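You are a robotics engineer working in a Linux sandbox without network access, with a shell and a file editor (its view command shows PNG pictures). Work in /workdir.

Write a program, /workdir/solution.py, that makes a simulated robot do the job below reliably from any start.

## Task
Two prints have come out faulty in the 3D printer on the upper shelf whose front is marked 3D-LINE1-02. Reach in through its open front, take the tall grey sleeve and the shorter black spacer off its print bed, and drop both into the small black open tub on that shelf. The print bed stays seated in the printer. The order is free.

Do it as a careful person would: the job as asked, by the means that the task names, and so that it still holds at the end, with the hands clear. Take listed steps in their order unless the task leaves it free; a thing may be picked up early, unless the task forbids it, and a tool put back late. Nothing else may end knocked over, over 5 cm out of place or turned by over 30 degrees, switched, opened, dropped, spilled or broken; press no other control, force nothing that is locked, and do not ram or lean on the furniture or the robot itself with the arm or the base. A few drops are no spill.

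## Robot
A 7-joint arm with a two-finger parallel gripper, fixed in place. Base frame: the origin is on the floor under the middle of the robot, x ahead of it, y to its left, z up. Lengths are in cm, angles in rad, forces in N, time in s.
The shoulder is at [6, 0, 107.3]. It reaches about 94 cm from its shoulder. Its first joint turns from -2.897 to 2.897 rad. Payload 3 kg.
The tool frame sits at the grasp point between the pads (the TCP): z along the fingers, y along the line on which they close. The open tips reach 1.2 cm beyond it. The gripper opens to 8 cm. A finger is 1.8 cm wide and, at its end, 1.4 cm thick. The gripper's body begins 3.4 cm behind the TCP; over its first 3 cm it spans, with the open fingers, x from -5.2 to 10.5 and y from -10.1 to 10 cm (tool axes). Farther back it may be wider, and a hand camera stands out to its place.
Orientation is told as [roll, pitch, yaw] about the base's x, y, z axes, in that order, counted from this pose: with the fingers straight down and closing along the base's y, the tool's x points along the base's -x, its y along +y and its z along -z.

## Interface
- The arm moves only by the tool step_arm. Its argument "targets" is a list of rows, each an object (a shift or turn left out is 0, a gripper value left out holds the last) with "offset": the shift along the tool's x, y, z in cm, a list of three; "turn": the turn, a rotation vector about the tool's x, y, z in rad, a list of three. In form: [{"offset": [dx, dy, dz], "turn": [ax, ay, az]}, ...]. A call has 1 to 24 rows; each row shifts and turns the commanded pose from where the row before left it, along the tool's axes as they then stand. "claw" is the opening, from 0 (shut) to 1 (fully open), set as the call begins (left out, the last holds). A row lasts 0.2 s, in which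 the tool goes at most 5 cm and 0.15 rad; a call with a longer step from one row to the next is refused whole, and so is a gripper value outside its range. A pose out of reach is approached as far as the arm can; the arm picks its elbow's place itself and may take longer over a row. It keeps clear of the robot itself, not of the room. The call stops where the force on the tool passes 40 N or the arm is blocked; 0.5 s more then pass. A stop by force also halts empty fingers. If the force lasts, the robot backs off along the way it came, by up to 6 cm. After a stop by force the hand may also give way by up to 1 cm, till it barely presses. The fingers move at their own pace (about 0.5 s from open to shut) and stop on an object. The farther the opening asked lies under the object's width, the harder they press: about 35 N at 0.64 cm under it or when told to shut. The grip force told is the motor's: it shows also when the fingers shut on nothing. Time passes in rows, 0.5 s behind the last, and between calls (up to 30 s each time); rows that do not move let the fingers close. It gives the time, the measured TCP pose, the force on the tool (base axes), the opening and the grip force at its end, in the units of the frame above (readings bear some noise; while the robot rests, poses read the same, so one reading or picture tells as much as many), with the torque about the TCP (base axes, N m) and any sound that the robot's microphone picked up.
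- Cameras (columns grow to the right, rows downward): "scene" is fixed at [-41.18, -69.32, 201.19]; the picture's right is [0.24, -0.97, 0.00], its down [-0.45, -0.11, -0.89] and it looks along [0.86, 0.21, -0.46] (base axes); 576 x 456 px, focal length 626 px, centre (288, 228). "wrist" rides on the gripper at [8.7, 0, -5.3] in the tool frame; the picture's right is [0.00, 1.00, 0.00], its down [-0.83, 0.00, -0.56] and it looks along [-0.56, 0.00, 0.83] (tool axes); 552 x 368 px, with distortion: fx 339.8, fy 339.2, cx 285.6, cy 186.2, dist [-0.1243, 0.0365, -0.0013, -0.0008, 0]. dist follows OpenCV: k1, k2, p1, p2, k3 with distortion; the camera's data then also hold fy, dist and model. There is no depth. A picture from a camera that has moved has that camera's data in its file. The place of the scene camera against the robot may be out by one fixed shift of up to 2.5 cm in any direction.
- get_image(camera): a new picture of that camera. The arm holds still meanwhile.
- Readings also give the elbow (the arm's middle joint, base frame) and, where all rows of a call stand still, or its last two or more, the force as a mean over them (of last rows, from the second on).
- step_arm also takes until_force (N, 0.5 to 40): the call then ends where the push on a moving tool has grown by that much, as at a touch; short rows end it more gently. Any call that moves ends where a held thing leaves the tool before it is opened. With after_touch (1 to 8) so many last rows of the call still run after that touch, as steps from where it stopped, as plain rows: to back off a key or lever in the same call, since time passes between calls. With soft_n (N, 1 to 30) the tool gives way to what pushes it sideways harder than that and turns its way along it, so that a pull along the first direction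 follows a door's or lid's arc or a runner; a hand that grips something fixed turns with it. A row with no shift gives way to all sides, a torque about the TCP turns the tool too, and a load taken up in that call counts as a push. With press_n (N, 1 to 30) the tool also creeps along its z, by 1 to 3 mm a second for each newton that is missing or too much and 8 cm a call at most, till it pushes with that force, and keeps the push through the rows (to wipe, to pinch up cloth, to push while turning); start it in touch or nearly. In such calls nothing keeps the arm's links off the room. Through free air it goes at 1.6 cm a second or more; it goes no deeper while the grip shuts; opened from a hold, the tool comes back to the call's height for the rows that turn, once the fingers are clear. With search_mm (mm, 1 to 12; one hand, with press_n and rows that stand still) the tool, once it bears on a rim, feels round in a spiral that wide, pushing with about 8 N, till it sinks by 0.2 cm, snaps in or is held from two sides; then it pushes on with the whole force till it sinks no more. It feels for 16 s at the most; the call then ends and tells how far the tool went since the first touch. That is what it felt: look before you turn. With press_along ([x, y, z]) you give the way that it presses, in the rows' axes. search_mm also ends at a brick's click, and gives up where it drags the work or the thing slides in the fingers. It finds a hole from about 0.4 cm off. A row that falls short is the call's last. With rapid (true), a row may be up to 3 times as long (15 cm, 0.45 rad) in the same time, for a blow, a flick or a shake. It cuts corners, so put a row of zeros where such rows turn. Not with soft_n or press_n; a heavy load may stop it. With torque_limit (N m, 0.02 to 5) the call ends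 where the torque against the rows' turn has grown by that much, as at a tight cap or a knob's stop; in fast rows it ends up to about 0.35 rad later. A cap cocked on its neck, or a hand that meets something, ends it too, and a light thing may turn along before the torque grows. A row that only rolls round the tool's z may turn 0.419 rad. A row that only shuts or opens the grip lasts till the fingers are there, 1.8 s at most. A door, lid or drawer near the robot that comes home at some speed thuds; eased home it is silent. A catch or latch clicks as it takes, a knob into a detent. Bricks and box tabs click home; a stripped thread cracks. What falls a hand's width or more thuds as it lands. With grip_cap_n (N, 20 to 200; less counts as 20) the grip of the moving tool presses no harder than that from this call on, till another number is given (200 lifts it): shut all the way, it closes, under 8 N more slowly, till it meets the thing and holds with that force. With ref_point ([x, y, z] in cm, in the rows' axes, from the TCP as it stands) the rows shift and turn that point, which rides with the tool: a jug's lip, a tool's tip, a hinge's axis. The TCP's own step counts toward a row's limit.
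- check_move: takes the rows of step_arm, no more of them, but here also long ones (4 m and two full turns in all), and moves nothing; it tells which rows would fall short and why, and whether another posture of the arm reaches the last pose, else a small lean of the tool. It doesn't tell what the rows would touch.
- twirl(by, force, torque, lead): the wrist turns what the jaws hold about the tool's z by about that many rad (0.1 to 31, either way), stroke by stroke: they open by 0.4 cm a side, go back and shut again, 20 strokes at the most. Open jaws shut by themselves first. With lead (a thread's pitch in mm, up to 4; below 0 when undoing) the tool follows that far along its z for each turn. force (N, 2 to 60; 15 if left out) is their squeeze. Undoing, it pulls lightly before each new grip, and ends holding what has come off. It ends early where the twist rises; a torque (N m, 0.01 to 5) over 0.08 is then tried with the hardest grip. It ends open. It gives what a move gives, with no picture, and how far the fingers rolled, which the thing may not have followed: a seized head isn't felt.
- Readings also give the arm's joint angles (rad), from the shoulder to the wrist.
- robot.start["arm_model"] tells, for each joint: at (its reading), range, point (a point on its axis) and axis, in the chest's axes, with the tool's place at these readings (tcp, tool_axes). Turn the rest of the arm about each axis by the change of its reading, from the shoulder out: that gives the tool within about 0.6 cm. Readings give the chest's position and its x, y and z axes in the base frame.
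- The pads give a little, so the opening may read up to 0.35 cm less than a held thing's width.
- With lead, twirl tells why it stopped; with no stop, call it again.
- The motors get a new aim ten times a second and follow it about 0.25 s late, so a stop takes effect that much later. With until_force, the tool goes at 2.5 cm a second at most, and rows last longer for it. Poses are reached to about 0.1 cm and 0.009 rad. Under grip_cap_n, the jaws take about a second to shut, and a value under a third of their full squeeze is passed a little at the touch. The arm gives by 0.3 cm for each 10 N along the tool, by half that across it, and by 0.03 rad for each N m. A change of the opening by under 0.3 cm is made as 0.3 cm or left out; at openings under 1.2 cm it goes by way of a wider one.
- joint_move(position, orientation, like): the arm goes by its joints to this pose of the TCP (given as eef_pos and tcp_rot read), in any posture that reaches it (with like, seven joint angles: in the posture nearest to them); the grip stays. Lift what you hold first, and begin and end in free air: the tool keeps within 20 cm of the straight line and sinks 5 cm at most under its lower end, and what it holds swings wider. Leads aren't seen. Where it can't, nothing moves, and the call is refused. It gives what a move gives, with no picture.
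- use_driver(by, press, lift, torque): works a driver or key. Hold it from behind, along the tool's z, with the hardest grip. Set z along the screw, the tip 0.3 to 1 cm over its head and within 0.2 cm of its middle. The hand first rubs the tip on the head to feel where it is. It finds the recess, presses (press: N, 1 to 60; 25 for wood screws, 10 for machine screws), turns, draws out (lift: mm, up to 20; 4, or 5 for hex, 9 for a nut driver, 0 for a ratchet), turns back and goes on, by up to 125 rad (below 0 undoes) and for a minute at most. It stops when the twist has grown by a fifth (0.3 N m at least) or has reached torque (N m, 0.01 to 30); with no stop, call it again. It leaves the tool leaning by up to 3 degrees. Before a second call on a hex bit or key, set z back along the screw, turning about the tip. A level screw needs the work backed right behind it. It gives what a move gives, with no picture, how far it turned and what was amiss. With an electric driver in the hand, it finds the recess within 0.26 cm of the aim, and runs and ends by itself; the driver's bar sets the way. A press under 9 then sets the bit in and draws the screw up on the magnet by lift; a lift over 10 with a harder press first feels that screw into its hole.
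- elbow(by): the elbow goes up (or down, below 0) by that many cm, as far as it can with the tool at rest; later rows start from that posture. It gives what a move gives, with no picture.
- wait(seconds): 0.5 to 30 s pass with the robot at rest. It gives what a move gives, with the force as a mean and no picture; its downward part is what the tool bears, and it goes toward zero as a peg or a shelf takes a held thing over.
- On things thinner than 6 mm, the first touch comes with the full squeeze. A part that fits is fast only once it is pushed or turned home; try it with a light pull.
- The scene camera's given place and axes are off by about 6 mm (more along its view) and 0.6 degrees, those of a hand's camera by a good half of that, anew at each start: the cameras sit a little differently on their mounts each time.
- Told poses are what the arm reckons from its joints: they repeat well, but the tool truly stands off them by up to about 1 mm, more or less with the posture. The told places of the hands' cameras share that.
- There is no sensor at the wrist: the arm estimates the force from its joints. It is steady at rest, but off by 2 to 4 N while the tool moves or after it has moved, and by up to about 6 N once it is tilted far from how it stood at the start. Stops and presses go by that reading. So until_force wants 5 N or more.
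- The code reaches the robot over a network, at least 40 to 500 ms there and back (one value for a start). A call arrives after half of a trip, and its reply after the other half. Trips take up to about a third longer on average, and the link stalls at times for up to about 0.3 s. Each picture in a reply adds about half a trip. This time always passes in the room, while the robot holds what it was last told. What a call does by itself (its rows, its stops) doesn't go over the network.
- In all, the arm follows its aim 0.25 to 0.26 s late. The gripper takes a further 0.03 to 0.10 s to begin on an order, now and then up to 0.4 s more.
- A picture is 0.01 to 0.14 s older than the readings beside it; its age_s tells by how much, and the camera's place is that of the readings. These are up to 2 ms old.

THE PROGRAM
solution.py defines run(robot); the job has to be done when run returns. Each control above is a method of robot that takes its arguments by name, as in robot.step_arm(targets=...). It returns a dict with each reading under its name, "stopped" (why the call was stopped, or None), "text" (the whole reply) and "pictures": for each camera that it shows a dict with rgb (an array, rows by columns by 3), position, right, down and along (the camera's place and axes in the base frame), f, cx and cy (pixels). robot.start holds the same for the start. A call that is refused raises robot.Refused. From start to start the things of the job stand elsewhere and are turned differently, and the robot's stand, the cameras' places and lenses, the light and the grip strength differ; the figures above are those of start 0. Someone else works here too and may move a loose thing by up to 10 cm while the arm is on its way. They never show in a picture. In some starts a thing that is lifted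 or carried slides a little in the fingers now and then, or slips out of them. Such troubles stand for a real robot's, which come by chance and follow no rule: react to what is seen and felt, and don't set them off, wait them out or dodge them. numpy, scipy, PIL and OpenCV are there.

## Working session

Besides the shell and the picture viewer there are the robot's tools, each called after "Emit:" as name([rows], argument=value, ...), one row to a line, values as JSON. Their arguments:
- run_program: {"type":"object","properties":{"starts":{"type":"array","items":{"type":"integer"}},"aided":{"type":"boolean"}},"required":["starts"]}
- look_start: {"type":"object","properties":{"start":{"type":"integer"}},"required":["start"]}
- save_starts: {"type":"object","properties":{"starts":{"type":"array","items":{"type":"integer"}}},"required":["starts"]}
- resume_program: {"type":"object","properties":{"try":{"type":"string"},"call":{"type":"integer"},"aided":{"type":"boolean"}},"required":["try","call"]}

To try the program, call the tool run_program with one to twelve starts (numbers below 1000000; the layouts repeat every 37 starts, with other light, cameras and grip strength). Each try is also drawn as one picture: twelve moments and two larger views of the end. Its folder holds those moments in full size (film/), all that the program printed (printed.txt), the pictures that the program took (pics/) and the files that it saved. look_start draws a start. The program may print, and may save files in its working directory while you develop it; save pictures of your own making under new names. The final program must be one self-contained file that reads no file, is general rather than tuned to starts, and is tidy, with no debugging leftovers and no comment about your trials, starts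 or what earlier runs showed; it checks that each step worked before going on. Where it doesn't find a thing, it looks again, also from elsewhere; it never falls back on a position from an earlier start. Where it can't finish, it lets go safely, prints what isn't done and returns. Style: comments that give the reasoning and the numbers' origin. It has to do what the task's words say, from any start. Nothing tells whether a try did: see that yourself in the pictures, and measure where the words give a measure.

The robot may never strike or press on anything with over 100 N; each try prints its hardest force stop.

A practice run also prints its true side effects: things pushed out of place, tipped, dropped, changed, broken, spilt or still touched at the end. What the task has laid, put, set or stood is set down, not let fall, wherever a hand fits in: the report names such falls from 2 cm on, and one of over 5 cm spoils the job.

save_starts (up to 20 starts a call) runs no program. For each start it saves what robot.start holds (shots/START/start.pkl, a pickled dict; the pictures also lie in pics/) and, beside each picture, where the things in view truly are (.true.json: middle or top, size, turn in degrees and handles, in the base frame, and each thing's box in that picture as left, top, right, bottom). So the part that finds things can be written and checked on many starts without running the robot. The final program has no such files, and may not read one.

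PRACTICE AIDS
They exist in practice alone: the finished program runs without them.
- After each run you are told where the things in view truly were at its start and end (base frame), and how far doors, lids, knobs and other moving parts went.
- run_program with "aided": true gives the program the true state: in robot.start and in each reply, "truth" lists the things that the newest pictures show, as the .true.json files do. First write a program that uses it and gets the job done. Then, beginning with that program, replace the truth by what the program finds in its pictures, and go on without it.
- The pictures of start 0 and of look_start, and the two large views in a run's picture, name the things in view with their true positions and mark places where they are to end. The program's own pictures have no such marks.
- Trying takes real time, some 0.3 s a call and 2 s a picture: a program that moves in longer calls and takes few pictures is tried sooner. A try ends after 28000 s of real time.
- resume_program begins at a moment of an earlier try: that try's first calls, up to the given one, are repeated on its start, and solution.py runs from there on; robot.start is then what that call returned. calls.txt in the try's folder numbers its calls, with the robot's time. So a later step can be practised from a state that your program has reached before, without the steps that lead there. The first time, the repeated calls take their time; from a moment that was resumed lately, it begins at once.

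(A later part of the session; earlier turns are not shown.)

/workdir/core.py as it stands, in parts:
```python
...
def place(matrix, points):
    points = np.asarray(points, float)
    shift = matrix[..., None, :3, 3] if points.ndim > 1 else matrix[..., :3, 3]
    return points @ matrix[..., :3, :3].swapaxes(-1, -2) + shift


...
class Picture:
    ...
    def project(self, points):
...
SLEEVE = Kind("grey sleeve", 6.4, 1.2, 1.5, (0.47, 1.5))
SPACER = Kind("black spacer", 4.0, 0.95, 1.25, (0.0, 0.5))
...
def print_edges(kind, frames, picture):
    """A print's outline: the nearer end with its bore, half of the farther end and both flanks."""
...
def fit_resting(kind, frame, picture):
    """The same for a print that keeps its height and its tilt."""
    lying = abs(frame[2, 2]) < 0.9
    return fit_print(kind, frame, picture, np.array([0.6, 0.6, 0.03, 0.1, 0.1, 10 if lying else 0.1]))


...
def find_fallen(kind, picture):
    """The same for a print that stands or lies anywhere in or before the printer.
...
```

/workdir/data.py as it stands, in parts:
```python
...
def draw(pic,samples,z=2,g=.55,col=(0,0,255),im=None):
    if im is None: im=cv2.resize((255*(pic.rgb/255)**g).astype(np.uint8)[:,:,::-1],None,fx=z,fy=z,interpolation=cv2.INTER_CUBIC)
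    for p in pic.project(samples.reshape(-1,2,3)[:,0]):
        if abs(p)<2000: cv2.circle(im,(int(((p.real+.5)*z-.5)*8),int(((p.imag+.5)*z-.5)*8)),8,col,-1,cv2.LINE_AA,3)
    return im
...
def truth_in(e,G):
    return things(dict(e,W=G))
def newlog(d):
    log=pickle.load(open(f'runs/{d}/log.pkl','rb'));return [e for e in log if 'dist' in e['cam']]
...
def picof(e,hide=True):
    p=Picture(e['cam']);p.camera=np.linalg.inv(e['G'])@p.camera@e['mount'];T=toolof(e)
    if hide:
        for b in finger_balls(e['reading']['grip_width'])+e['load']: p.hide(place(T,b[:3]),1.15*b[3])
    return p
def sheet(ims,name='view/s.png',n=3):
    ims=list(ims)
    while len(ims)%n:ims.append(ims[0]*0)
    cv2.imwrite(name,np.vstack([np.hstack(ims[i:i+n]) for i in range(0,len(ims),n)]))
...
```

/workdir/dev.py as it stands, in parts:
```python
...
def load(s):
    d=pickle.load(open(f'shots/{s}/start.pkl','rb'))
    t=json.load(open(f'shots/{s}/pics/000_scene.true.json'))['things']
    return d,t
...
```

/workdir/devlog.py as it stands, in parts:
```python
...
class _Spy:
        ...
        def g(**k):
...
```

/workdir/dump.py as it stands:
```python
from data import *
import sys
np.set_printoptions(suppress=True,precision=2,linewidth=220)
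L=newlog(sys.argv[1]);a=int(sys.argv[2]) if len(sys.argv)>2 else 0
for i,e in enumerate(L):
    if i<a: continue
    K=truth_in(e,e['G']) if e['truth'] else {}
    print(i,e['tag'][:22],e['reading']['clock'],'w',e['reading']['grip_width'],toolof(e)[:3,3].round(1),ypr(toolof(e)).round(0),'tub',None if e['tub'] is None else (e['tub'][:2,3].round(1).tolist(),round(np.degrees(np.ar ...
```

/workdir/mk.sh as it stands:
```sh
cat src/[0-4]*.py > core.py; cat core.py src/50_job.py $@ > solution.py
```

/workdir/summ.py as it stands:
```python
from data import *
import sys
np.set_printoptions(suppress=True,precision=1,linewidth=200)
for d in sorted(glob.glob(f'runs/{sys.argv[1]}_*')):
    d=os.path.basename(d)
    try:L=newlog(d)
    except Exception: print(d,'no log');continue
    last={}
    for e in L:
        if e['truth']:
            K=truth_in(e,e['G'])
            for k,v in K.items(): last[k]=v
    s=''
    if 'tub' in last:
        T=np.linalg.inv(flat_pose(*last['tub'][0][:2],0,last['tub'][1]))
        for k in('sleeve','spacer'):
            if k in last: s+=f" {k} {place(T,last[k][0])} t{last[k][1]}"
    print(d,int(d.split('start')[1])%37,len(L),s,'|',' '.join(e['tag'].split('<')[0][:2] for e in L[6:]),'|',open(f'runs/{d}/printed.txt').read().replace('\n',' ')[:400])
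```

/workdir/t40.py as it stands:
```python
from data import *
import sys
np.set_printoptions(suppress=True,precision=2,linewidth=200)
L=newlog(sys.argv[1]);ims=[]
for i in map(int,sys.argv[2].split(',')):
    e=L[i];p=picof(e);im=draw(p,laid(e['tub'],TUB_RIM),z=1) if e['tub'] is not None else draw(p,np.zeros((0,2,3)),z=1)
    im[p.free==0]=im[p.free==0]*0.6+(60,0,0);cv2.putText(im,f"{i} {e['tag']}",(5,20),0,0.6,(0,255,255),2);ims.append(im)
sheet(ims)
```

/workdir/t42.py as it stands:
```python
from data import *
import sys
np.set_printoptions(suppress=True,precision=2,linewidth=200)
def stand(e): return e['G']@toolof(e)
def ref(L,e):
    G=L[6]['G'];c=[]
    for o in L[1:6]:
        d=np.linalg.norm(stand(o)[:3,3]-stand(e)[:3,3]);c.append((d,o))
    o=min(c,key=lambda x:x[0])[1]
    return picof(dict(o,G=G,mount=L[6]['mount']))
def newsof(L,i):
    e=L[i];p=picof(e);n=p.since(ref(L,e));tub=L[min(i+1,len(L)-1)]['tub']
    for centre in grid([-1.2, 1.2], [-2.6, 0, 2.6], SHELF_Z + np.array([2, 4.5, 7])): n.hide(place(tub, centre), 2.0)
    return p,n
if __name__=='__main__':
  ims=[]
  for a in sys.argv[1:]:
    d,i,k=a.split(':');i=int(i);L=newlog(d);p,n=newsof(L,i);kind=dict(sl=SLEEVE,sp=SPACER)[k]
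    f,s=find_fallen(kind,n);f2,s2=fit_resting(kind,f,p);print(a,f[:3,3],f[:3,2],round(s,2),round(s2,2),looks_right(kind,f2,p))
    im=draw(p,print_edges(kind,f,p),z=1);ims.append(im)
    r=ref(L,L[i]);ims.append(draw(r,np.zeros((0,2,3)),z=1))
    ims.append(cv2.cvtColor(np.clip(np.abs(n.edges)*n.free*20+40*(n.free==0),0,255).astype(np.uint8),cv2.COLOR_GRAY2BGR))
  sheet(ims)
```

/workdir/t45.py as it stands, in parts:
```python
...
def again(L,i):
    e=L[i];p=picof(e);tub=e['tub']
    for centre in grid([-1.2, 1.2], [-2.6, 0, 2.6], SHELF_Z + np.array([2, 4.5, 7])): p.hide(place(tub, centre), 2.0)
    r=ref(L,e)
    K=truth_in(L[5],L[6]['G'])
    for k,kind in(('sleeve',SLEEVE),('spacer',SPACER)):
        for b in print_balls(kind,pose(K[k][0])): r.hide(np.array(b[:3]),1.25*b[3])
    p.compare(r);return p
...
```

```bash
cd /workdir && export OMP_NUM_THREADS=1; python summ.py 021; python dump.py 021_start40 6; cat runs/021_start40/printed.txt
```

```text
021_start38 1 24  sleeve [  1.2  -0.4 140.6] t93 spacer [ -0.8   1.9 143. ] t36 | si si si lo lo si si si ai ch lo lo si si si ai ch lo | SABOTAGE grey sleeve [-10.5  -23.37 152.8 ] Trying again: the move ended early (the held thing left the tool). 
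021_start39 2 24  sleeve [ -0.8  -0.5 140.6] t93 spacer [  0.8   2.2 143. ] t34 | si si si lo lo si si si ai ch lo lo si si si ai ch lo | SABOTAGE grey sleeve [-10.63 -30.45 152.65] Trying again: the move ended early (the held thing left the tool). 
021_start40 3 40  sleeve [  0.   -0.3 142.5] t0 spacer [  1.1   2.6 141.3] t0 | si si si lo lo si si si ai ch lo si si si ai ch lo lo lo lo lo lo lo lo lo lo lo lo lo si lo lo lo lo | SABOTAGE grey sleeve [-14.82 -26.73 152.57] Trying again: the move ended early (the held thing left the tool). Trying again: the tub isn't to be seen. Trying again: no print that is left is to be seen. Trying again: the black spacer is no longer where it was. Giving up: no print that is left is to be seen. Not done: the black spacer isn't known to be in the tub. 
021_start41 4 23  sleeve [ -5.5  19.7 146.1] t93 spacer [  0.    0.1 140.4] t95 | si si si lo lo si si si ai ch lo lo lo lo lo lo lo | SABOTAGE grey sleeve [-15.06 -26.59 152.47] Trying again: the move ended early (the held thing left the tool). Trying again: the arm has no room to grip the grey sleeve. Trying again: the arm has no room to grip the grey sleeve. Giving up: the arm has no room to grip the grey sleeve. Not done: the grey sleeve isn't known to be in the tub. 
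021_start42 5 29  sleeve [ -7.6  15.7 140.1] t90 spacer [  0.4  -0.8 141.3] t0 | si si si lo lo si si si lo lo lo si si si ai ch lo lo lo lo lo lo lo | SABOTAGE grey sleeve [-10.54 -30.45 152.6 ] Trying again: the move ended early (the held thing left the tool).   ! stopped in row 14: the held thing left the tool; the commanded pose is now the measured one None t 123.3 [-10.56 -21.2  147.43] now [-11.52 -32.94 152.66] Trying again: the move ended early (stopped in row 14: the held thing left the tool; the commanded pose is now the measured one). 
021_start43 6 33  sleeve [  1.   -1.2 142.5] t0 spacer [ 16.1   4.9 145.8] t95 | si si si ai ch lo si si si lo si lo si lo si lo si lo si lo si lo si lo si lo si | SABOTAGE black spacer [ -9.36 -20.14 152.36] Trying again: the move ended early (the held thing left the tool). Trying again: the black spacer is no longer where it was. Trying again: the black spacer is no longer where it was. Trying again: the black spacer is no longer where it was. Trying again: the black spacer is no longer where it was. Trying again: the black spacer is no longer where it was
021_start44 7 25  sleeve [  0.6  -1.5 142.5] t0 spacer [  0.4   2.6 141.3] t0 | si si si ai ch lo si lo si si si lo lo si si si ai ch lo | Trying again: the black spacer is no longer where it was. SABOTAGE black spacer [-16.79 -27.79 152.6 ] Trying again: the move ended early (the held thing left the tool). 
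021_start47 10 23  sleeve [  1.5  17.9 146.1] t93 spacer [  0.8  -0.8 140.4] t95 | si si si lo lo si si si ai ch lo lo lo lo lo lo lo | SABOTAGE grey sleeve [-12.85 -27.46 152.86] Trying again: the move ended early (the held thing left the tool). Trying again: the arm has no room to grip the grey sleeve. Trying again: the arm has no room to grip the grey sleeve. Giving up: the arm has no room to grip the grey sleeve. Not done: the grey sleeve isn't known to be in the tub. 
021_start48 11 25  sleeve [ -1.    2.4 142.5] t0 spacer [ -0.7  -0.3 141.3] t0 | si si si lo lo lo lo si si si ai ch lo si si si ai ch lo | SABOTAGE grey sleeve [-13.6  -30.68 152.66] Trying again: the move ended early (the held thing left the tool). 
021_start49 12 28  sleeve [ -6.8  11.9 146.1] t93 spacer [ -1.4  -2.7 141.3] t180 | si si si lo lo lo lo si lo lo lo lo si si si ai ch lo lo lo lo lo | SABOTAGE grey sleeve [-11.19 -21.68 152.97] Trying again: the move ended early (the held thing left the tool). Trying again: the black spacer is no longer where it was. Trying again: the arm has no room to grip the grey sleeve. Giving up: the arm has no room to grip the grey sleeve. Not done: the grey sleeve isn't known to be in the tub. 
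021_start50 13 23  sleeve [  0.2   1.6 142.5] t0 spacer [ -0.7  -1.8 141.3] t0 | si si si lo lo si si si ai ch lo si si si ai ch lo | SABOTAGE grey sleeve [ -7.79 -19.18 152.77] Trying again: the move ended early (the held thing left the tool). 
021_start51 14 54  sleeve [-10.3   8.4 140.3] t93 spacer [ 26.9  36.8 150.5] t0 | si si si lo lo lo lo lo si lo lo lo si lo lo lo si lo lo lo si lo lo lo lo lo si lo lo lo lo lo si si lo lo lo si lo lo lo lo lo si lo lo lo si | SABOTAGE grey sleeve [-11.23 -31.93 153.19] Trying again: the move ended early (the held thing left the tool). Trying again: the grey sleeve is no longer where it was. Trying again: the grey sleeve is no longer where it was. Trying again: the grey sleeve is no longer where it was. Trying again: the grey sleeve is no longer where it was. Trying again: the grey sleeve is no longer where it was. Tryi
6 sight<pick 64.6 w 5.98 [-11.4  -1.6 152.9] [ 3. 22.  0.] tub ([-16.5, -35.9], 54) held None sl[ -4.5  -1.5 151.7]0 tu[-16.5 -35.8 142.8]54 sp[ -5.    7.5 150.5]0
7 sight<pick 67.0 w 5.98 [ -8.   -1.7 152.9] [ 2. 22.  0.] tub ([-16.5, -35.9], 54) held None sl[ -4.5  -1.5 151.7]0 tu[-16.5 -35.8 142.8]54 sp[ -5.    7.5 150.5]0
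8 sight<pick 69.8 w 5.98 [ -4.5  -1.5 152.2] [ 2. 22.  0.] tub ([-16.5, -35.9], 54) held None sl[ -4.5  -1.5 151.7]0 tu[-16.5 -35.8 142.8]54 sp[ -5.    7.5 150.5]0
9 look_again<seek_prints 97.8 w 5.98 [-19.4   0.7 156.2] [ 0. 16.  0.] tub ([-16.5, -35.9], 54) held None sl[-15.  -26.1 147.9]0 tu[-16.5 -35.8 142.8]54 sp[ -5.    7.5 150.5]0
10 look_again<seek_prints 102.5 w 5.98 [-24.4 -14.  154. ] [-20.  22.  -1.] tub ([-16.5, -35.9], 54) held None sl[-15.  -26.1 147.9]0 tu[-16.5 -35.8 142.8]54 sp[ -5.    7.5 150.5]0
11 sight<pick 110.9 w 5.98 [-21.9 -24.7 149.6] [-11.  27.  -0.] tub ([-16.5, -35.9], 54) held None sl[-15.  -26.1 147.9]0 tu[-16.5 -35.8 142.8]54 sp[ -5.    7.5 150.5]0
12 sight<pick 113.4 w 5.98 [-18.4 -25.6 149.6] [-11.  27.  -0.] tub ([-16.5, -35.9], 54) held None sl[-15.  -26.1 147.9]0 tu[-16.5 -35.8 142.8]54 sp[ -5.    7.5 150.5]0
13 sight<pick 116.2 w 5.98 [-15.  -26.2 148.8] [-11.  27.  -0.] tub ([-16.5, -35.9], 54) held None sl[-15.  -26.1 147.9]0 tu[-16.5 -35.8 142.8]54 sp[ -5.    7.5 150.5]0
14 aim<drop 127.9 w 2.31 [-18.2 -31.8 153.7] [-59.  27.  -3.] tub ([-16.5, -35.9], 54) held [-0.83  0.    0.4 ] sl[-18.3 -31.8 152.8]3 tu[-16.5 -35.8 142.8]54 sp[ -5.    7.5 150.5]0
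15 check_tub<drop 141.5 w 7.96 [-18.1 -31.9 153.8] [-59.  27.  -2.] tub ([-16.5, -35.8], 54) held None sl[-16.  -37.3 142.5]0 tu[-16.5 -35.9 142.8]53 sp[ -5.    7.5 150.5]0
16 look_again<seek_prints 150.4 w 7.96 [-19.4   0.6 156.2] [-0. 16.  0.] tub ([-16.5, -35.9], 53) held None sl[-16.  -37.3 142.5]0 tu[-16.5 -35.9 142.8]53 sp[ -5.    7.5 150.5]0
17 sight<pick 157.5 w 5.47 [-11.9   7.1 152.2] [ 3. 27. -0.] tub ([-16.5, -35.9], 53) held None sl[-16.  -37.3 142.5]0 tu[-16.5 -35.9 142.8]53 sp[ -5.    7.5 150.5]0
18 sight<pick 160.0 w 5.47 [ -8.5   7.3 152.2] [ 3. 27. -0.] tub ([-16.5, -35.9], 53) held None sl[-16.  -37.3 142.5]0 tu[-16.5 -35.9 142.8]53 sp[ -5.    7.5 150.5]0
19 sight<pick 162.8 w 5.47 [ -5.    7.5 151.5] [ 3. 27. -0.] tub ([-16.5, -35.9], 53) held None sl[-16.  -37.3 142.5]0 tu[-16.5 -35.9 142.8]53 sp[ -5.    7.5 150.5]0
20 aim<drop 177.2 w 1.8 [-21.8 -30.2 152.6] [-49.  29.   0.] tub ([-16.5, -35.9], 53) held [-0.9  0.   0.5] sl[-16.  -37.3 142.5]0 tu[-16.5 -35.9 142.8]53 sp[-22.  -30.3 151.6]2
21 check_tub<drop 191.3 w 7.99 [-21.8 -30.3 152.6] [-49.  28.   1.] tub ([-16.5, -35.9], 53) held None sl[-19.2 -29.7 142.5]0 tu[-19.3 -29.4 142.8]23 sp[-19.2 -26.7 141.3]0
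22 look_from<seek_tub 194.9 w 7.99 [-16.5 -27.2 152.2] [-65.  35.   0.] tub ([-16.5, -35.9], 53) held None sl[-19.2 -29.7 142.5]0 tu[-19.3 -29.4 142.8]23 sp[-19.2 -26.7 141.3]0
23 look_from<seek_tub 199.8 w 7.99 [-21.2 -30.6 154.3] [-36.  36.  -0.] tub ([-16.5, -35.9], 53) held None sl[-19.2 -29.7 142.5]0 tu[-19.3 -29.4 142.8]23 sp[-19.2 -26.7 141.3]0
24 look_from<seek_tub 204.6 w 7.99 [-21.4 -26.5 155.6] [-48.  30.   0.] tub ([-16.5, -35.9], 53) held None sl[-19.2 -29.7 142.5]0 tu[-19.3 -29.4 142.8]23 sp[-19.2 -26.7 141.3]0
25 look_from<seek_tub 208.9 w 7.99 [-26.4 -24.8 156.6] [-40.  20.  -0.] tub ([-16.5, -35.9], 53) held None sl[-19.2 -29.7 142.5]0 tu[-19.3 -29.4 142.8]23 sp[-19.2 -26.7 141.3]0
26 look_again<seek_prints 225.7 w 7.99 [-19.4   0.7 156.2] [-0. 16.  0.] tub ([-16.5, -35.9], 53) held None sl[-19.2 -29.7 142.5]0 tu[-19.3 -29.4 142.8]23 sp[-19.2 -26.7 141.3]0
27 look_again<seek_prints 231.2 w 7.99 [-24.4 -14.  154. ] [-20.  22.  -0.] tub ([-16.5, -35.9], 53) held None sl[-19.2 -29.7 142.5]0 tu[-19.3 -29.4 142.8]23 sp[-19.2 -26.7 141.3]0
28 look_again<seek_prints 236.1 w 7.99 [-26.1 -25.3 156.6] [-40.  20.   0.] tub ([-16.5, -35.9], 53) held None sl[-19.2 -29.7 142.5]0 tu[-19.3 -29.4 142.8]23 sp[-19.2 -26.7 141.3]0
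29 look_from<seek_prints 245.1 w 7.99 [-20.6   8.6 161.5] [13. 25. -0.] tub ([-16.5, -35.9], 53) held None sl[-19.2 -29.7 142.5]0 tu[-19.3 -29.4 142.8]23 sp[-19.2 -26.7 141.3]0
30 look_from<seek_prints 249.9 w 7.99 [-18.9  -4.  156.2] [-10.  20.   0.] tub ([-16.5, -35.9], 53) held None sl[-19.2 -29.7 142.5]0 tu[-19.3 -29.4 142.8]23 sp[-19.2 -26.7 141.3]0
31 look_again<seek_prints 254.0 w 7.99 [-24.4 -13.9 154. ] [-20.  22.  -0.] tub ([-16.5, -35.9], 53) held None sl[-19.2 -29.7 142.5]0 tu[-19.3 -29.4 142.8]23 sp[-19.2 -26.7 141.3]0
32 look_again<seek_prints 258.0 w 7.99 [-26.  -25.2 156.5] [-40.  20.   0.] tub ([-16.5, -35.9], 53) held None sl[-19.2 -29.7 142.5]0 tu[-19.3 -29.4 142.8]23 sp[-19.2 -26.7 141.3]0
33 look_from<seek_prints 265.9 w 7.99 [-20.    8.9 161.1] [12. 26. -0.] tub ([-16.5, -35.9], 53) held None sl[-19.2 -29.7 142.5]0 tu[-19.3 -29.4 142.8]23 sp[-19.2 -26.7 141.3]0
34 look_from<seek_prints 269.6 w 7.99 [-19.1  -3.9 156.9] [-12.  21.  -0.] tub ([-16.5, -35.9], 53) held None sl[-19.2 -29.7 142.5]0 tu[-19.3 -29.4 142.8]23 sp[-19.2 -26.7 141.3]0
35 sight<pick 277.9 w 5.47 [-27.3 -29.  144.8] [-34.  30.   0.] tub ([-16.5, -35.9], 53) held None sl[-19.1 -29.8 142.5]0 tu[-19.2 -29.5 142.8]23 sp[-19.2 -26.7 141.3]0
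36 look_again<seek_prints 291.9 w 5.98 [-24.5 -13.9 154. ] [-20.  22.  -1.] tub ([-16.5, -35.9], 53) held None sl[-19.1 -29.8 142.5]0 tu[-19.2 -29.5 142.8]23 sp[-19.2 -26.7 141.3]0
37 look_again<seek_prints 295.9 w 5.98 [-26.  -25.3 156.5] [-40.  20.   0.] tub ([-16.5, -35.9], 53) held None sl[-19.1 -29.8 142.5]0 tu[-19.2 -29.5 142.8]23 sp[-19.2 -26.7 141.3]0
38 look_from<seek_prints 302.0 w 5.98 [-20.5   8.4 162.6] [12. 26. -0.] tub ([-16.5, -35.9], 53) held None sl[-19.1 -29.8 142.5]0 tu[-19.2 -29.5 142.8]23 sp[-19.2 -26.7 141.3]0
39 look_from<seek_prints 305.9 w 5.98 [-19.4  -2.9 157.5] [-13.  22.   0.] tub ([-16.5, -35.9], 53) held None sl[-19.1 -29.8 142.5]0 tu[-19.2 -29.5 142.8]23 sp[-19.2 -26.7 141.3]0
SABOTAGE grey sleeve [-14.82 -26.73 152.57]
Trying again: the move ended early (the held thing left the tool).
Trying again: the tub isn't to be seen.
Trying again: no print that is left is to be seen.
Trying again: the black spacer is no longer where it was.
Giving up: no print that is left is to be seen.
Not done: the black spacer isn't known to be in the tub.
```

View /workdir/runs/021_start40/film.png

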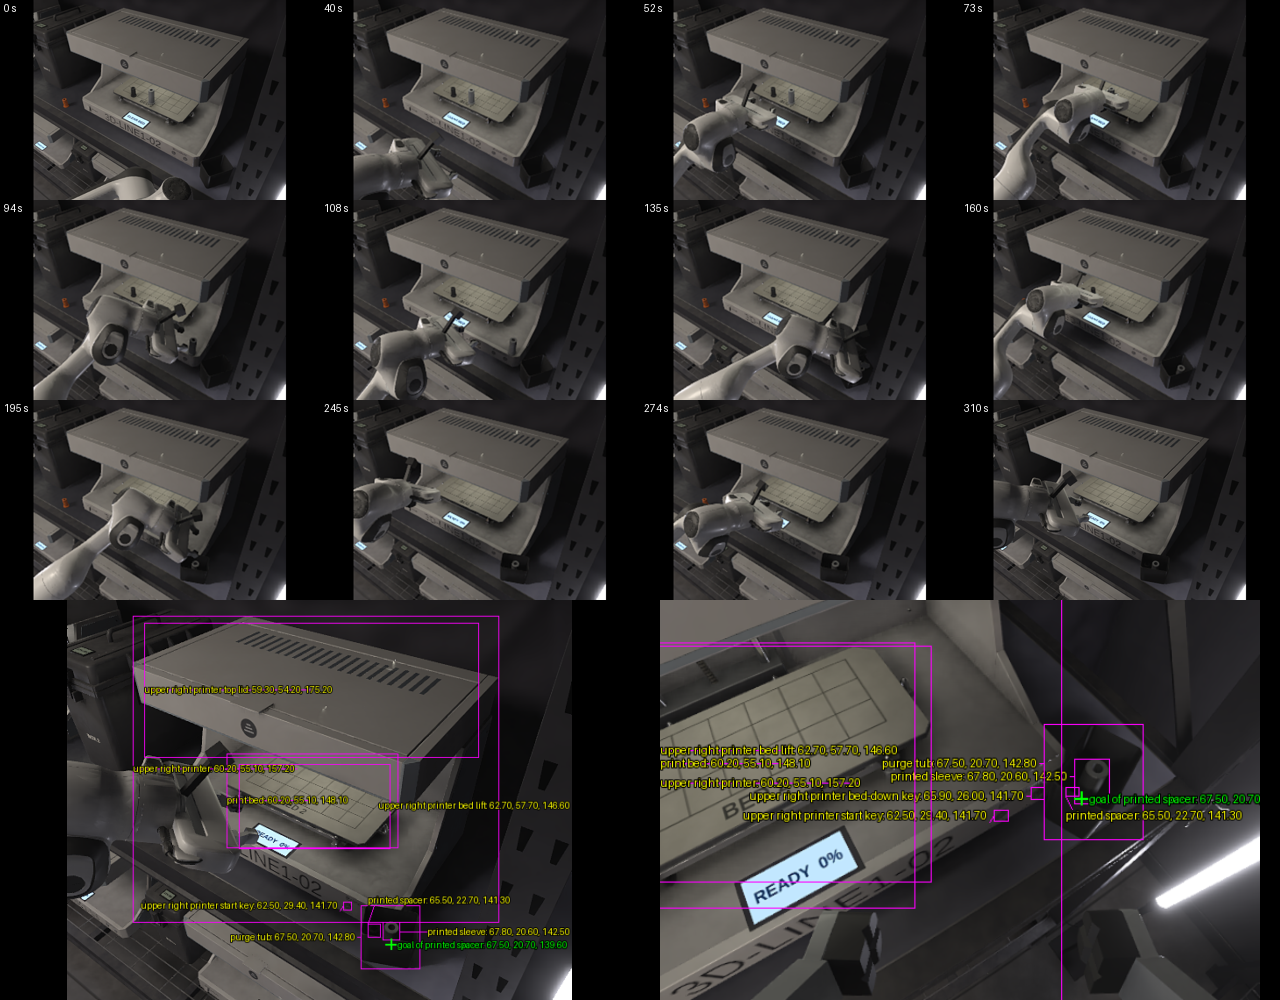

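```bash
cd /workdir && export OMP_NUM_THREADS=1; awk '{print substr($0,1,260)}' runs/021_start40/calls.txt | awk '$0 ~ /(17[0-9]|18[0-9]|19[0-2])\.[0-9]/' | head -20; head -3 runs/021_start40/calls.txt | cut -c1-300; cat data.py | head -60; python t40.py 021_start40 20,21,22,23
```

```text
63 177.2 s step_arm
64 177.4 s get_image
65 183.1 s step_arm
66 184.8 s step_arm
67 189.4 s step_arm
68 191.3 s step_arm
69 191.5 s get_image
1 26.6 s step_arm
2 32.1 s step_arm
3 35.4 s step_arm
import glob,pickle,json,numpy as np,cv2,dev,os
from core import *
def truthW(things):
    o,a=dev.frame_from_truth(things);return pose(o,dev.rz(a))
def scenes():
    out=[]
    for s in sorted(int(x) for x in os.listdir('shots')):
        d,t=dev.load(s);out.append((s,d['pictures']['scene'],truthW(t)))
    for f in sorted(glob.glob('runs/01[12]_start*/log.pkl')):
        d=os.path.dirname(f);c=json.load(open(d+'/pics/000_scene.json'));c['rgb']=cv2.imread(d+'/pics/000_scene.png')[:,:,::-1]
        out.append((int(d.split('start')[1]),c,pickle.load(open(f,'rb'))[0]['W']))
    return out
def logs(pat='runs/01[12]_start*/log.pkl'):
    for f in sorted(glob.glob(pat)):
        yield int(f.split('start')[1].split('/')[0]),pickle.load(open(f,'rb'))
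def things(e):
    W=e['W'];inv=np.linalg.inv(W);K={};yaw=np.degrees(np.arctan2(W[1,0],W[0,0]))
    for x in e['truth']:
        p=place(inv,x['centre'])
        if x['name']=='purge tub':K['tub']=(p,(x['yaw']-yaw+90)%180-90)
        elif x['name']=='printed sleeve':K['sleeve']=(p,x['tilt'])
        elif x['name']=='printed spacer' and p[1]<34:K['spacer']=(p,x['tilt'])
    return K
def draw(pic,samples,z=2,g=.55,col=(0,0,255),im=None):
    if im is None: im=cv2.resize((255*(pic.rgb/255)**g).astype(np.uint8)[:,:,::-1],None,fx=z,fy=z,interpolation=cv2.INTER_CUBIC)
    for p in pic.project(samples.reshape(-1,2,3)[:,0]):
        if abs(p)<2000: cv2.circle(im,(int(((p.real+.5)*z-.5)*8),int(((p.imag+.5)*z-.5)*8)),8,col,-1,cv2.LINE_AA,3)
    return im
def fingers(p,e,G,held=None):
    r=e['reading'];T=np.linalg.inv(G)@pose(r['eef_pos'],Rotation.from_euler("xyz", r["tcp_rot"]).as_matrix() @ FINGERS_DOWN)
    balls=np.array(finger_balls(r['grip_width']))
    for b in balls:
        c=place(T,b[:3]);q=p.project(c);rad=1.25*abs(p.project(c+b[3]*p.camera[:3,1]*-1)-q)
        cv2.circle(p.free,(int(q.real),int(q.imag)),int(rad),0,-1)
    if r['grip_width']<2.5 and r['grip_width']>1:
        cv2.circle(p.free,(280,335),70,0,-1)
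    return T
_R={}
def registered(log,s):
    """pictures in the estimated printer frame; returns pictures, G"""
    f='reg.pkl';R=pickle.load(open(f,'rb')) if os.path.exists(f) else {}
    W=log[0]['W']
    def pics(G,mount,es):
        P=[]
        for e in es:
            p=Picture(e['cam']);p.camera=np.linalg.inv(G)@p.camera@mount;p.tool=fingers(p,e,G);P.append(p)
        return P
    if s not in R:
        D,mount,sh=register(pics(W,np.eye(4),log[:4]),0.5);R[s]=(W@D,mount);pickle.dump(R,open(f,'wb'))
    G,mount=R[s];es=[e for e in log if 'dist' in e['cam']]
    return es,pics(G,mount,es),G
def truth_in(e,G):
    return things(dict(e,W=G))
def newlog(d):
    log=pickle.load(open(f'runs/{d}/log.pkl','rb'));return [e for e in log if 'dist' in e['cam']]
def toolof(e):
    r=e['reading'];return np.linalg.inv(e['G'])@pose(r['eef_pos'],Rotation.from_euler("xyz", r["tcp_rot"]).as_matrix() @ FINGERS_DOWN)
def picof(e,hide=True):
    p=Picture(e['cam']);p.camera=np.linalg.inv(e['G'])@p.camera@e['mount'];T=toolof(e)
    if hide:
```

View /workdir/view/s.png

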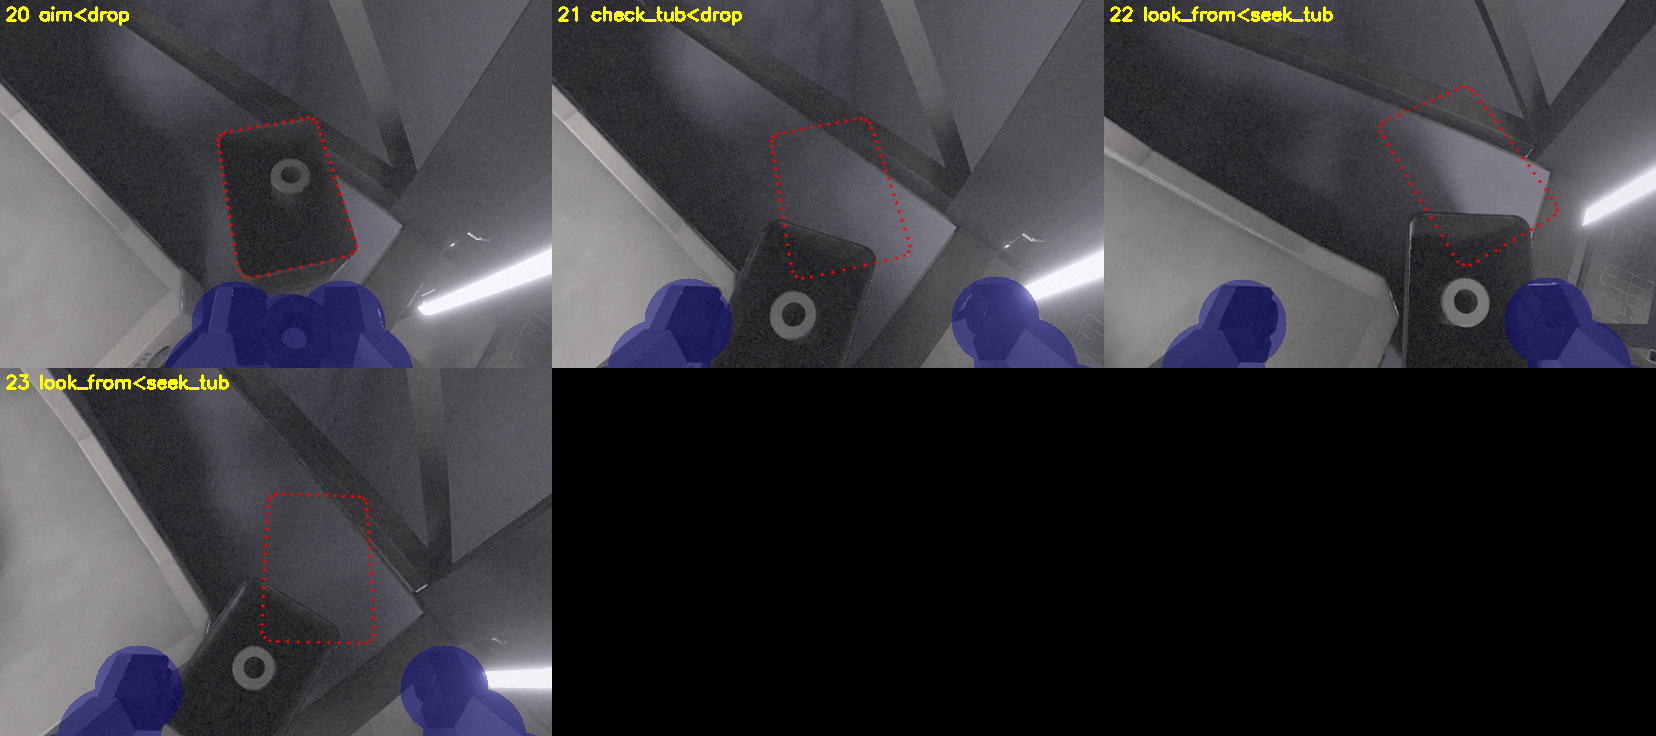

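```bash
cd /workdir && cat > probe.py <<'E'

import pickle
np.set_printoptions(suppress=True, precision=2, linewidth=200)
def run(robot):
    L = pickle.load(open('/workdir/runs/021_start40/log.pkl', 'rb')); G = L[-1]['G']; inv = np.linalg.inv(G)
    s = robot.start
    print(s.get('clock'), place(inv, s['eef_pos']), s['force'], s['grip_width'], s.get('text', '')[:300])
    for cam in ('wrist', 'scene'):
        r = robot.get_image(camera=cam); t = r['truth']; t = t if isinstance(t, list) else t['things']
        for x in t:
            if x['name'] in ('purge tub', 'printed sleeve', 'printed spacer'): print(cam, x['name'], place(inv, x['centre']), x['yaw'], x['tilt'])
E
sh mk.sh probe.py
```

```text
(no output)
```

Emit:
resume_program(try="021_start40", call=65, aided=true)

```text
start 40: the program ran to its end; ended at 184 s after 2 calls; force stops 0; side effects: print is still touched; picture: runs/022_start40/film.png
truly, at the start (base frame, cm): printed sleeve middle [58.0, 50.9, 151.7], turned -45.0 degrees; purge tub middle [73.9, 18.2, 142.8], turned -81.0 degrees; printed spacer middle [51.3, 56.9, 150.5], turned -45.0 degrees; upper right printer bed-down key middle [65.9, 26.0, 141.7], slid to -0.0 (shut 0.0, open 0.2); upper right printer start key middle [62.5, 29.4, 141.7], slid to -0.0 (shut 0.0, open 0.2)
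truly, at the end (base frame, cm): printed sleeve middle [75.3, 17.5, 142.5], turned -134.0 degrees; purge tub middle [73.9, 18.1, 142.8], turned -82.0 degrees; printed spacer middle [72.2, 17.7, 146.7], turned -97.0 degrees; print bed middle [60.2, 55.1, 148.1], turned -45.0 degrees; upper right printer bed lift middle [62.7, 57.7, 146.6], slid to -0.0 (shut -0.2, open 16.9); upper right printer middle [60.2, 55.1, 157.2], turned -45.0 degrees
truly, parts that move: upper right printer bed-down key slides from 0 (shut) to 2 (open) mm: -0 at the start, -0 to -0 on the way, -0 at the end; upper right printer start key slides from 0 (shut) to 2 (open) mm: -0 at the start, -0 to -0 on the way, -0 at the end; upper right printer bed lift slides from -2 (shut) to 169 (open) mm: -0 at the start, -0 to -0 on the way, -0 at the end; upper right printer top lid turns from 0 (shut) to 100 (open) degrees: -0 at the start, -0 to -0 on the way, -0 at the end; upper right printer power switch turns from -11 (shut) to 11 (open) degrees: 11 at the start, 11 to 11 on the way, 11 at the end
183.1 [-17.95 -34.86 147.71] [0.2, -2.1, 1.0] 1.8 clock: 183.1
eef_pos: [72.19, 17.82, 147.71]
tcp_rot: [0.0, 1.077, 3.075]
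force: [0.2, -2.1, 1.0]
torque: [0.17, 0.19, 0.29]
grip_width: 1.8
finger_force: 29.4
joint angles: [1.67, 0.33, -1.614, 1.447, 0.091, 0.646, -2.869]
elbow: [13.2, 10.71, 137.3]
joints allow a turn about the tool's z of: [5.41
wrist printed sleeve [-15.99 -37.29 142.5 ] -134.0 0
wrist purge tub [-16.55 -35.87 142.8 ] -82.0 0
wrist printed spacer [-18.03 -34.95 146.7 ] -97.0 1
scene printed sleeve [-15.99 -37.29 142.5 ] -134.0 0
scene purge tub [-16.55 -35.87 142.8 ] -82.0 0
scene printed spacer [-18.03 -34.95 146.7 ] -97.0 1
```

Emit:
resume_program(try="021_start40", call=66, aided=true)

```text
start 40: the program ran to its end; ended at 186 s after 2 calls; force stops 0; side effects: purge tub is still touched; picture: runs/023_start40/film.png
truly, at the start (base frame, cm): printed sleeve middle [58.0, 50.9, 151.7], turned -45.0 degrees; purge tub middle [73.9, 18.2, 142.8], turned -81.0 degrees; printed spacer middle [51.3, 56.9, 150.5], turned -45.0 degrees; upper right printer bed-down key middle [65.9, 26.0, 141.7], slid to -0.0 (shut 0.0, open 0.2); upper right printer start key middle [62.5, 29.4, 141.7], slid to -0.0 (shut 0.0, open 0.2)
truly, at the end (base frame, cm): printed sleeve middle [75.3, 17.4, 142.6], turned -134.0 degrees; purge tub middle [73.9, 18.0, 142.9], turned -82.0 degrees; printed spacer middle [72.1, 17.5, 141.4], turned -97.0 degrees; print bed middle [60.2, 55.1, 148.1], turned -45.0 degrees; upper right printer bed lift middle [62.7, 57.7, 146.6], slid to -0.0 (shut -0.2, open 16.9); upper right printer middle [60.2, 55.1, 157.2], turned -45.0 degrees
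truly, parts that move: upper right printer bed-down key slides from 0 (shut) to 2 (open) mm: -0 at the start, -0 to -0 on the way, -0 at the end; upper right printer start key slides from 0 (shut) to 2 (open) mm: -0 at the start, -0 to -0 on the way, -0 at the end; upper right printer bed lift slides from -2 (shut) to 169 (open) mm: -0 at the start, -0 to -0 on the way, -0 at the end
184.8 [-18.   -34.89 147.7 ] [0.3, -1.5, -0.4] 2.96 clock: 184.8
eef_pos: [72.18, 17.76, 147.7]
tcp_rot: [0.0, 1.077, 3.075]
force: [0.3, -1.5, -0.4]
mean force: [0.3, -1.46, -0.32]
torque: [0.18, 0.16, 0.26]
grip_width: 2.96
finger_force: 0.0
joint angles: [1.674, 0.328, -1.618, 1.449, 0.089, 0.644, -2.869]
elbow: [13.19, 10.59, 137.3]
joints allow 
wrist printed sleeve [-16.06 -37.36 142.6 ] -134.0 2
wrist purge tub [-16.62 -35.94 142.9 ] -82.0 2
wrist printed spacer [-18.24 -35.02 141.4 ] -97.0 2
scene printed sleeve [-16.06 -37.36 142.6 ] -134.0 2
scene purge tub [-16.62 -35.94 142.9 ] -82.0 2
scene printed spacer [-18.24 -35.02 141.4 ] -97.0 2
```

Emit:
resume_program(try="021_start40", call=67, aided=true)

```text
start 40: the program ran to its end; ended at 190 s after 2 calls; force stops 0; side effects: purge tub was pushed out of place; purge tub is still touched; picture: runs/024_start40/film.png
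truly, at the start (base frame, cm): printed sleeve middle [58.0, 50.9, 151.7], turned -45.0 degrees; purge tub middle [73.9, 18.2, 142.8], turned -81.0 degrees; printed spacer middle [51.3, 56.9, 150.5], turned -45.0 degrees; upper right printer bed-down key middle [65.9, 26.0, 141.7], slid to -0.0 (shut 0.0, open 0.2); upper right printer start key middle [62.5, 29.4, 141.7], slid to -0.0 (shut 0.0, open 0.2)
truly, at the end (base frame, cm): printed sleeve middle [69.3, 17.9, 147.4], turned -134.0 degrees; purge tub middle [67.9, 18.5, 147.7], turned -82.0 degrees; printed spacer middle [66.1, 18.0, 146.2], turned -97.0 degrees; snap hook middle [74.6, 1.2, 130.9], turned -45.0 degrees; print bed middle [60.2, 55.1, 148.1], turned -45.0 degrees; upper right printer middle [60.2, 55.1, 157.2], turned -45.0 degrees; upper right printer bed lift middle [62.7, 57.7, 146.6], slid to -0.0 (shut -0.2, open 16.9); upper right printer top lid middle [59.3, 54.2, 175.2], turned to -0.0 degrees (shut 0.0, open 100.0)
truly, parts that move: upper right printer bed-down key slides from 0 (shut) to 2 (open) mm: -0 at the start, -0 to -0 on the way, -0 at the end; upper right printer start key slides from 0 (shut) to 2 (open) mm: -0 at the start, -0 to -0 on the way, -0 at the end; upper right printer bed lift slides from -2 (shut) to 169 (open) mm: -0 at the start, -0 to -0 on the way, -0 at the end; upper right printer top lid turns from 0 (shut) to 100 (open) degrees: -0 at the start, -0 to -0 on the way, -0 at the end
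189.4 [-21.85 -30.3  152.5 ] [0.0, -3.2, -0.3] 2.96 clock: 189.4
eef_pos: [66.21, 18.27, 152.5]
tcp_rot: [-0.019, 1.075, 3.058]
force: [0.0, -3.2, -0.3]
torque: [0.3, -0.18, 0.32]
grip_width: 2.96
finger_force: 0.1
joint angles: [2.047, 0.361, -1.99, 1.466, 0.11, 0.757, -2.878]
elbow: [9.0, 10.61, 138.0]
joints allow a turn about the tool's z of: [5.
wrist printed sleeve [-19.93 -32.75 147.4 ] -134.0 3
wrist purge tub [-20.5  -31.34 147.7 ] -82.0 3
wrist printed spacer [-22.05 -30.34 146.2 ] -97.0 3
scene printed sleeve [-19.93 -32.75 147.3 ] -134.0 2
scene purge tub [-20.5  -31.34 147.7 ] -82.0 2
scene printed spacer [-22.12 -30.41 146.2 ] -97.0 2
```

```bash
cd /workdir && export OMP_NUM_THREADS=1; python dump.py 021_start43 13 | head -8 | cut -c1-220; python dump.py 021_start51 8 | head -16| cut -c1-220; cat t45.py; sed -n 60,80p data.py
```

```text
13 sight<pick 122.3 w 5.5 [ -8.5   7.4 152.2] [ 2. 27. -0.] tub ([-9.7, -36.3], 71) held None sl[ -8.3 -35.6 142.5]0 tu[ -9.7 -36.2 142.8]73 sp[ -5.    7.7 150.5]0
14 sight<pick 125.3 w 5.5 [ -5.    7.6 151.5] [ 2. 27. -0.] tub ([-9.7, -36.3], 71) held None sl[ -8.3 -35.6 142.5]0 tu[ -9.7 -36.2 142.8]73 sp[ -5.    7.7 150.5]0
15 look_again<seek_prints 153.2 w 6.0 [-19.6   1.7 156. ] [-2. 17. -0.] tub ([-9.7, -36.3], 71) held None sl[ -8.3 -35.6 142.5]0 tu[ -9.7 -36.2 142.8]73 sp[ -9.7 -19.4 145.8]95
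16 sight<pick 165.2 w 5.5 [-15.3 -21.8 150.7] [30. 41.  0.] tub ([-9.7, -36.3], 71) held None sl[ -8.3 -35.6 142.5]0 tu[ -9.7 -36.2 142.8]73 sp[ -9.7 -19.4 145.8]95
17 look_again<seek_prints 177.6 w 6.0 [-19.7   1.6 156.1] [-2. 16. -0.] tub ([-9.7, -36.3], 71) held None sl[ -8.3 -35.6 142.5]0 tu[ -9.7 -36.2 142.8]73 sp[ -9.7 -19.4 145.8]95
18 sight<pick 190.0 w 5.5 [-15.2 -22.1 150.9] [29. 43. -0.] tub ([-9.7, -36.3], 71) held None sl[ -8.3 -35.6 142.5]0 tu[ -9.7 -36.2 142.8]73 sp[ -9.7 -19.4 145.8]95
19 look_again<seek_prints 202.3 w 6.0 [-19.7   1.6 156.1] [-2. 16.  0.] tub ([-9.7, -36.3], 71) held None sl[ -8.3 -35.6 142.5]0 tu[ -9.7 -36.2 142.8]73 sp[ -9.7 -19.4 145.8]95
20 sight<pick 213.9 w 5.5 [-15.4 -21.7 150.9] [30. 41. -0.] tub ([-9.7, -36.3], 71) held None sl[ -8.3 -35.6 142.5]0 tu[ -9.7 -36.2 142.8]73 sp[ -9.7 -19.4 145.8]95
8 sight<pick 65.2 w 6.0 [ -4.4  -1.4 152.2] [ 2. 21. -0.] tub ([-9.1, -37.8], 31) held None sl[ -4.5  -1.2 151.7]0 tu[ -9.  -37.6 142.8]31 sp[ -5.    7.8 150.5]0
9 look_again<seek_prints 96.0 w 5.96 [-19.4   1.5 156.2] [-2. 16.  0.] tub ([-9.1, -37.8], 31) held None sl[-22.1 -35.7 140.3]93 tu[ -9.  -37.6 142.8]31 sp[ -5.    7.8 150.5]0
10 look_again<seek_prints 100.1 w 5.96 [-24.6 -13.3 154. ] [-22.  22.  -0.] tub ([-9.1, -37.8], 31) held None sl[-22.1 -35.7 140.3]93 tu[ -9.  -37.6 142.8]31 sp[ -5.    7.8 150.5]0
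11 look_again<seek_prints 105.5 w 5.96 [-26.4 -24.9 156.5] [-40.  20.  -0.] tub ([-9.1, -37.8], 31) held None sl[-22.1 -35.7 140.3]93 tu[ -9.  -37.6 142.8]31 sp[ -5.    7.8 150.5]0
12 look_from<seek_prints 113.0 w 5.96 [-20.2  10.7 156.3] [ 4. 18.  0.] tub ([-9.1, -37.8], 31) held None sl[-22.1 -35.7 140.3]93 tu[ -9.  -37.6 142.8]31 sp[ -5.    7.8 150.5]0
13 look_from<seek_prints 116.0 w 5.96 [-18.4  -1.  155.3] [-20.  17.  -0.] tub ([-9.1, -37.8], 31) held None sl[-22.1 -35.7 140.3]93 tu[ -9.  -37.6 142.8]31 sp[ -5.    7.8 150.5]0
14 sight<pick 126.2 w 7.96 [-26.7 -31.6 145.7] [-43.  34.   0.] tub ([-9.1, -37.8], 31) held None sl[-22.1 -35.7 140.3]93 tu[ -9.  -37.6 142.8]31 sp[ -5.    7.8 150.5]0
15 look_again<seek_prints 140.7 w 7.96 [-19.6   1.4 156.1] [-2. 16.  0.] tub ([-9.1, -37.8], 31) held None sl[-22.1 -35.7 140.3]93 tu[ -9.  -37.6 142.8]31 sp[ -5.    7.8 150.5]0
16 look_again<seek_prints 144.9 w 7.96 [-24.6 -13.2 154. ] [-22.  22.  -1.] tub ([-9.1, -37.8], 31) held None sl[-22.1 -35.7 140.3]93 tu[ -9.  -37.6 142.8]31 sp[ -5.    7.8 150.5]0
17 look_again<seek_prints 150.3 w 7.96 [-26.4 -24.8 156.6] [-40.  21.  -0.] tub ([-9.1, -37.8], 31) held None sl[-22.1 -35.7 140.3]93 tu[ -9.  -37.6 142.8]31 sp[ -5.    7.8 150.5]0
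18 sight<pick 165.8 w 7.96 [-26.4 -31.5 145.5] [-45.  33.  -0.] tub ([-9.1, -37.8], 31) held None sl[-22.1 -35.7 140.3]93 tu[ -9.  -37.6 142.8]31 sp[ -5.    7.8 150.5]0
19 look_again<seek_prints 177.5 w 7.96 [-19.6   1.5 156.1] [-2. 15. -0.] tub ([-9.1, -37.8], 31) held None sl[-22.1 -35.7 140.3]93 tu[ -9.  -37.6 142.8]31 sp[ -5.    7.8 150.5]0
20 look_again<seek_prints 181.2 w 7.96 [-24.6 -13.3 154. ] [-22.  22.  -0.] tub ([-9.1, -37.8], 31) held None sl[-22.1 -35.7 140.3]93 tu[ -9.  -37.6 142.8]31 sp[ -5.    7.8 150.5]0
21 look_again<seek_prints 186.3 w 7.96 [-26.5 -24.8 156.6] [-40.  20.  -0.] tub ([-9.1, -37.8], 31) held None sl[-22.1 -35.7 140.3]93 tu[ -9.  -37.6 142.8]31 sp[ -5.    7.8 150.5]0
22 sight<pick 195.2 w 7.96 [-26.5 -32.2 145.8] [-40.  36.   0.] tub ([-9.1, -37.8], 31) held None sl[-22.1 -35.7 140.3]93 tu[ -9.  -37.6 142.8]31 sp[ -5.    7.8 150.5]0
23 look_again<seek_prints 209.3 w 7.96 [-19.5   1.5 156. ] [-2. 16.  0.] tub ([-9.1, -37.8], 31) held None sl[-22.1 -35.7 140.3]93 tu[ -9.  -37.6 142.8]31 sp[ -5.    7.8 150.5]0
from t42 import *
from multiprocessing import Pool
import time
def again(L,i):
    e=L[i];p=picof(e);tub=e['tub']
    for centre in grid([-1.2, 1.2], [-2.6, 0, 2.6], SHELF_Z + np.array([2, 4.5, 7])): p.hide(place(tub, centre), 2.0)
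    r=ref(L,e)
    K=truth_in(L[5],L[6]['G'])
    for k,kind in(('sleeve',SLEEVE),('spacer',SPACER)):
        for b in print_balls(kind,pose(K[k][0])): r.hide(np.array(b[:3]),1.25*b[3])
    p.compare(r);return p
def f(d):
    d=os.path.basename(d);L=newlog(d);out=[]
    for i,e in enumerate(L):
        if not e['tag'].startswith('look_again'):continue
        K=truth_in(e,e['G']);p=again(L,i)
        for k,kind in(('sleeve',SLEEVE),('spacer',SPACER)):
            t0=time.time();fr,s=find_fallen(kind,p);dt=time.time()-t0
            fb,sb=find_on_bed(kind,p)
            vis=k in K and K[k][0][2]<152 and p.read(p.free,p.project(K[k][0]))>0 and np.linalg.norm(K[k][0][:2]-e['tub'][:2,3])>4
            fallen=vis and (K[k][0][2]<149 or K[k][1]>30)
            err=np.linalg.norm(fr[:3,3]-K[k][0]) if fr is not None and k in K else 99
            errb=np.linalg.norm(fb[:3,3]-K[k][0]) if k in K else 99
            if fallen: out.append(f"POS {d} {i} {k} {K[k][0]} t{K[k][1]} share {s:.2f} err {err:.2f} {dt:.1f}s")
            elif s>.4 and err>.7: out.append(f"NEG {d} {i} {k} {fr[:3,3]} share {s:.2f} {dt:.1f}s")
            if sb>.5 and errb>.7: out.append(f"BED {d} {i} {k} {fb[:3,3]} share {sb:.2f}")
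    return out
if __name__=='__main__':
    ds=sorted(sum([glob.glob(f'runs/{a}*') for a in sys.argv[1:]],[]))
    for o in Pool(2).imap(f,ds):
        for x in o:print(x,flush=True)
    if hide:
        for b in finger_balls(e['reading']['grip_width'])+e['load']: p.hide(place(T,b[:3]),1.15*b[3])
    return p
def sheet(ims,name='view/s.png',n=3):
    ims=list(ims)
    while len(ims)%n:ims.append(ims[0]*0)
    cv2.imwrite(name,np.vstack([np.hstack(ims[i:i+n]) for i in range(0,len(ims),n)]))
class _R: pass
_MODEL=pickle.load(open('shots/0/start.pkl','rb'))['arm_model']
def armof(e):
    r=_R();r.start=dict(e['reading'],arm_model=_MODEL);a=Arm(r);a.printer=e['G'];a.opening=e['reading']['grip_width'];a.load=e['load'];return a
def explain(arm,post):
    """which ball / box / joint limits the slack"""
    balls,frames=arm.balls(),link_frames(post);out=[]
    for b in balls:
        c=place(frames[int(b[0])],b[1:4]);cp=place(np.linalg.inv(arm.printer),c)
        for j,bx in enumerate(FURNITURE+arm.things):
            out.append((float(gaps(cp[None],[bx])[0]-b[4]-b[5]),tuple(b[:4]),j))
        out.append((float(gaps(c[None],MAST)[0]-b[4]-b[5]),tuple(b[:4]),'mast'))
    ts=np.minimum(post-arm.limits[:,0],arm.limits[:,1]-post);out.append((25*(ts.min()-.04),'joint',int(ts.argmin())))
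    out.sort(key=lambda x:x[0]);return [(round(a,2),tuple(float(x) for x in b) if b!='joint' else b,c) for a,b,c in out[:3]]
```

```bash
cd /workdir && export OMP_NUM_THREADS=1; cat > t52.py <<'E'
from t45 import *
ims=[]
for a in sys.argv[1:]:
    d,i,j,k=a.split(':');i=int(i);j=int(j);L=newlog(d);p=again(L,i);kind=dict(sl=SLEEVE,sp=SPACER)[k]
    f,s=find_fallen(kind,p);K=truth_in(L[j],L[j]['G'])[dict(sl='sleeve',sp='spacer')[k]]
    q=picof(L[j]);g,s2=fit_resting(kind,f,q)
    print(a,f[:3,3],f[:3,2],round(s,2),'->',g[:3,3],g[:3,2],round(s2,2),'true',K)
    for pic,fr in((p,f),(q,f),(q,g)):
        im=draw(pic,print_edges(kind,fr,pic),z=3);c=pic.project(fr[:3,3])*3
        im=cv2.getRectSubPix(im,(500,400),(c.real,c.imag));cv2.putText(im,a,(5,20),0,0.6,(0,255,255),2);ims.append(im)
sheet(ims)
E
python t52.py 021_start43:15:16:sp 021_start51:11:14:sl 021_start51:17:18:sl
```

```text
021_start43:15:16:sp [-10.05 -18.87 145.8 ] [ 0.78  0.62 -0.05] 0.7 -> [-10.18 -18.95 145.8 ] [ 0.86  0.51 -0.05] 0.22 true (array([ -9.68, -19.43, 145.8 ]), 95)
021_start51:11:14:sl [-22.29 -35.74 140.25] [-0.8  -0.6  -0.05] 0.63 -> [-22.34 -35.84 140.25] [-0.82 -0.57 -0.05] 0.42 true (array([-22.14, -35.7 , 140.3 ]), 93)
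021_start51:17:18:sl [-22.28 -35.78 140.25] [-0.82 -0.57 -0.05] 0.68 -> [-22.35 -35.84 140.25] [-0.82 -0.57 -0.05] 0.4 true (array([-22.14, -35.7 , 140.3 ]), 93)
```

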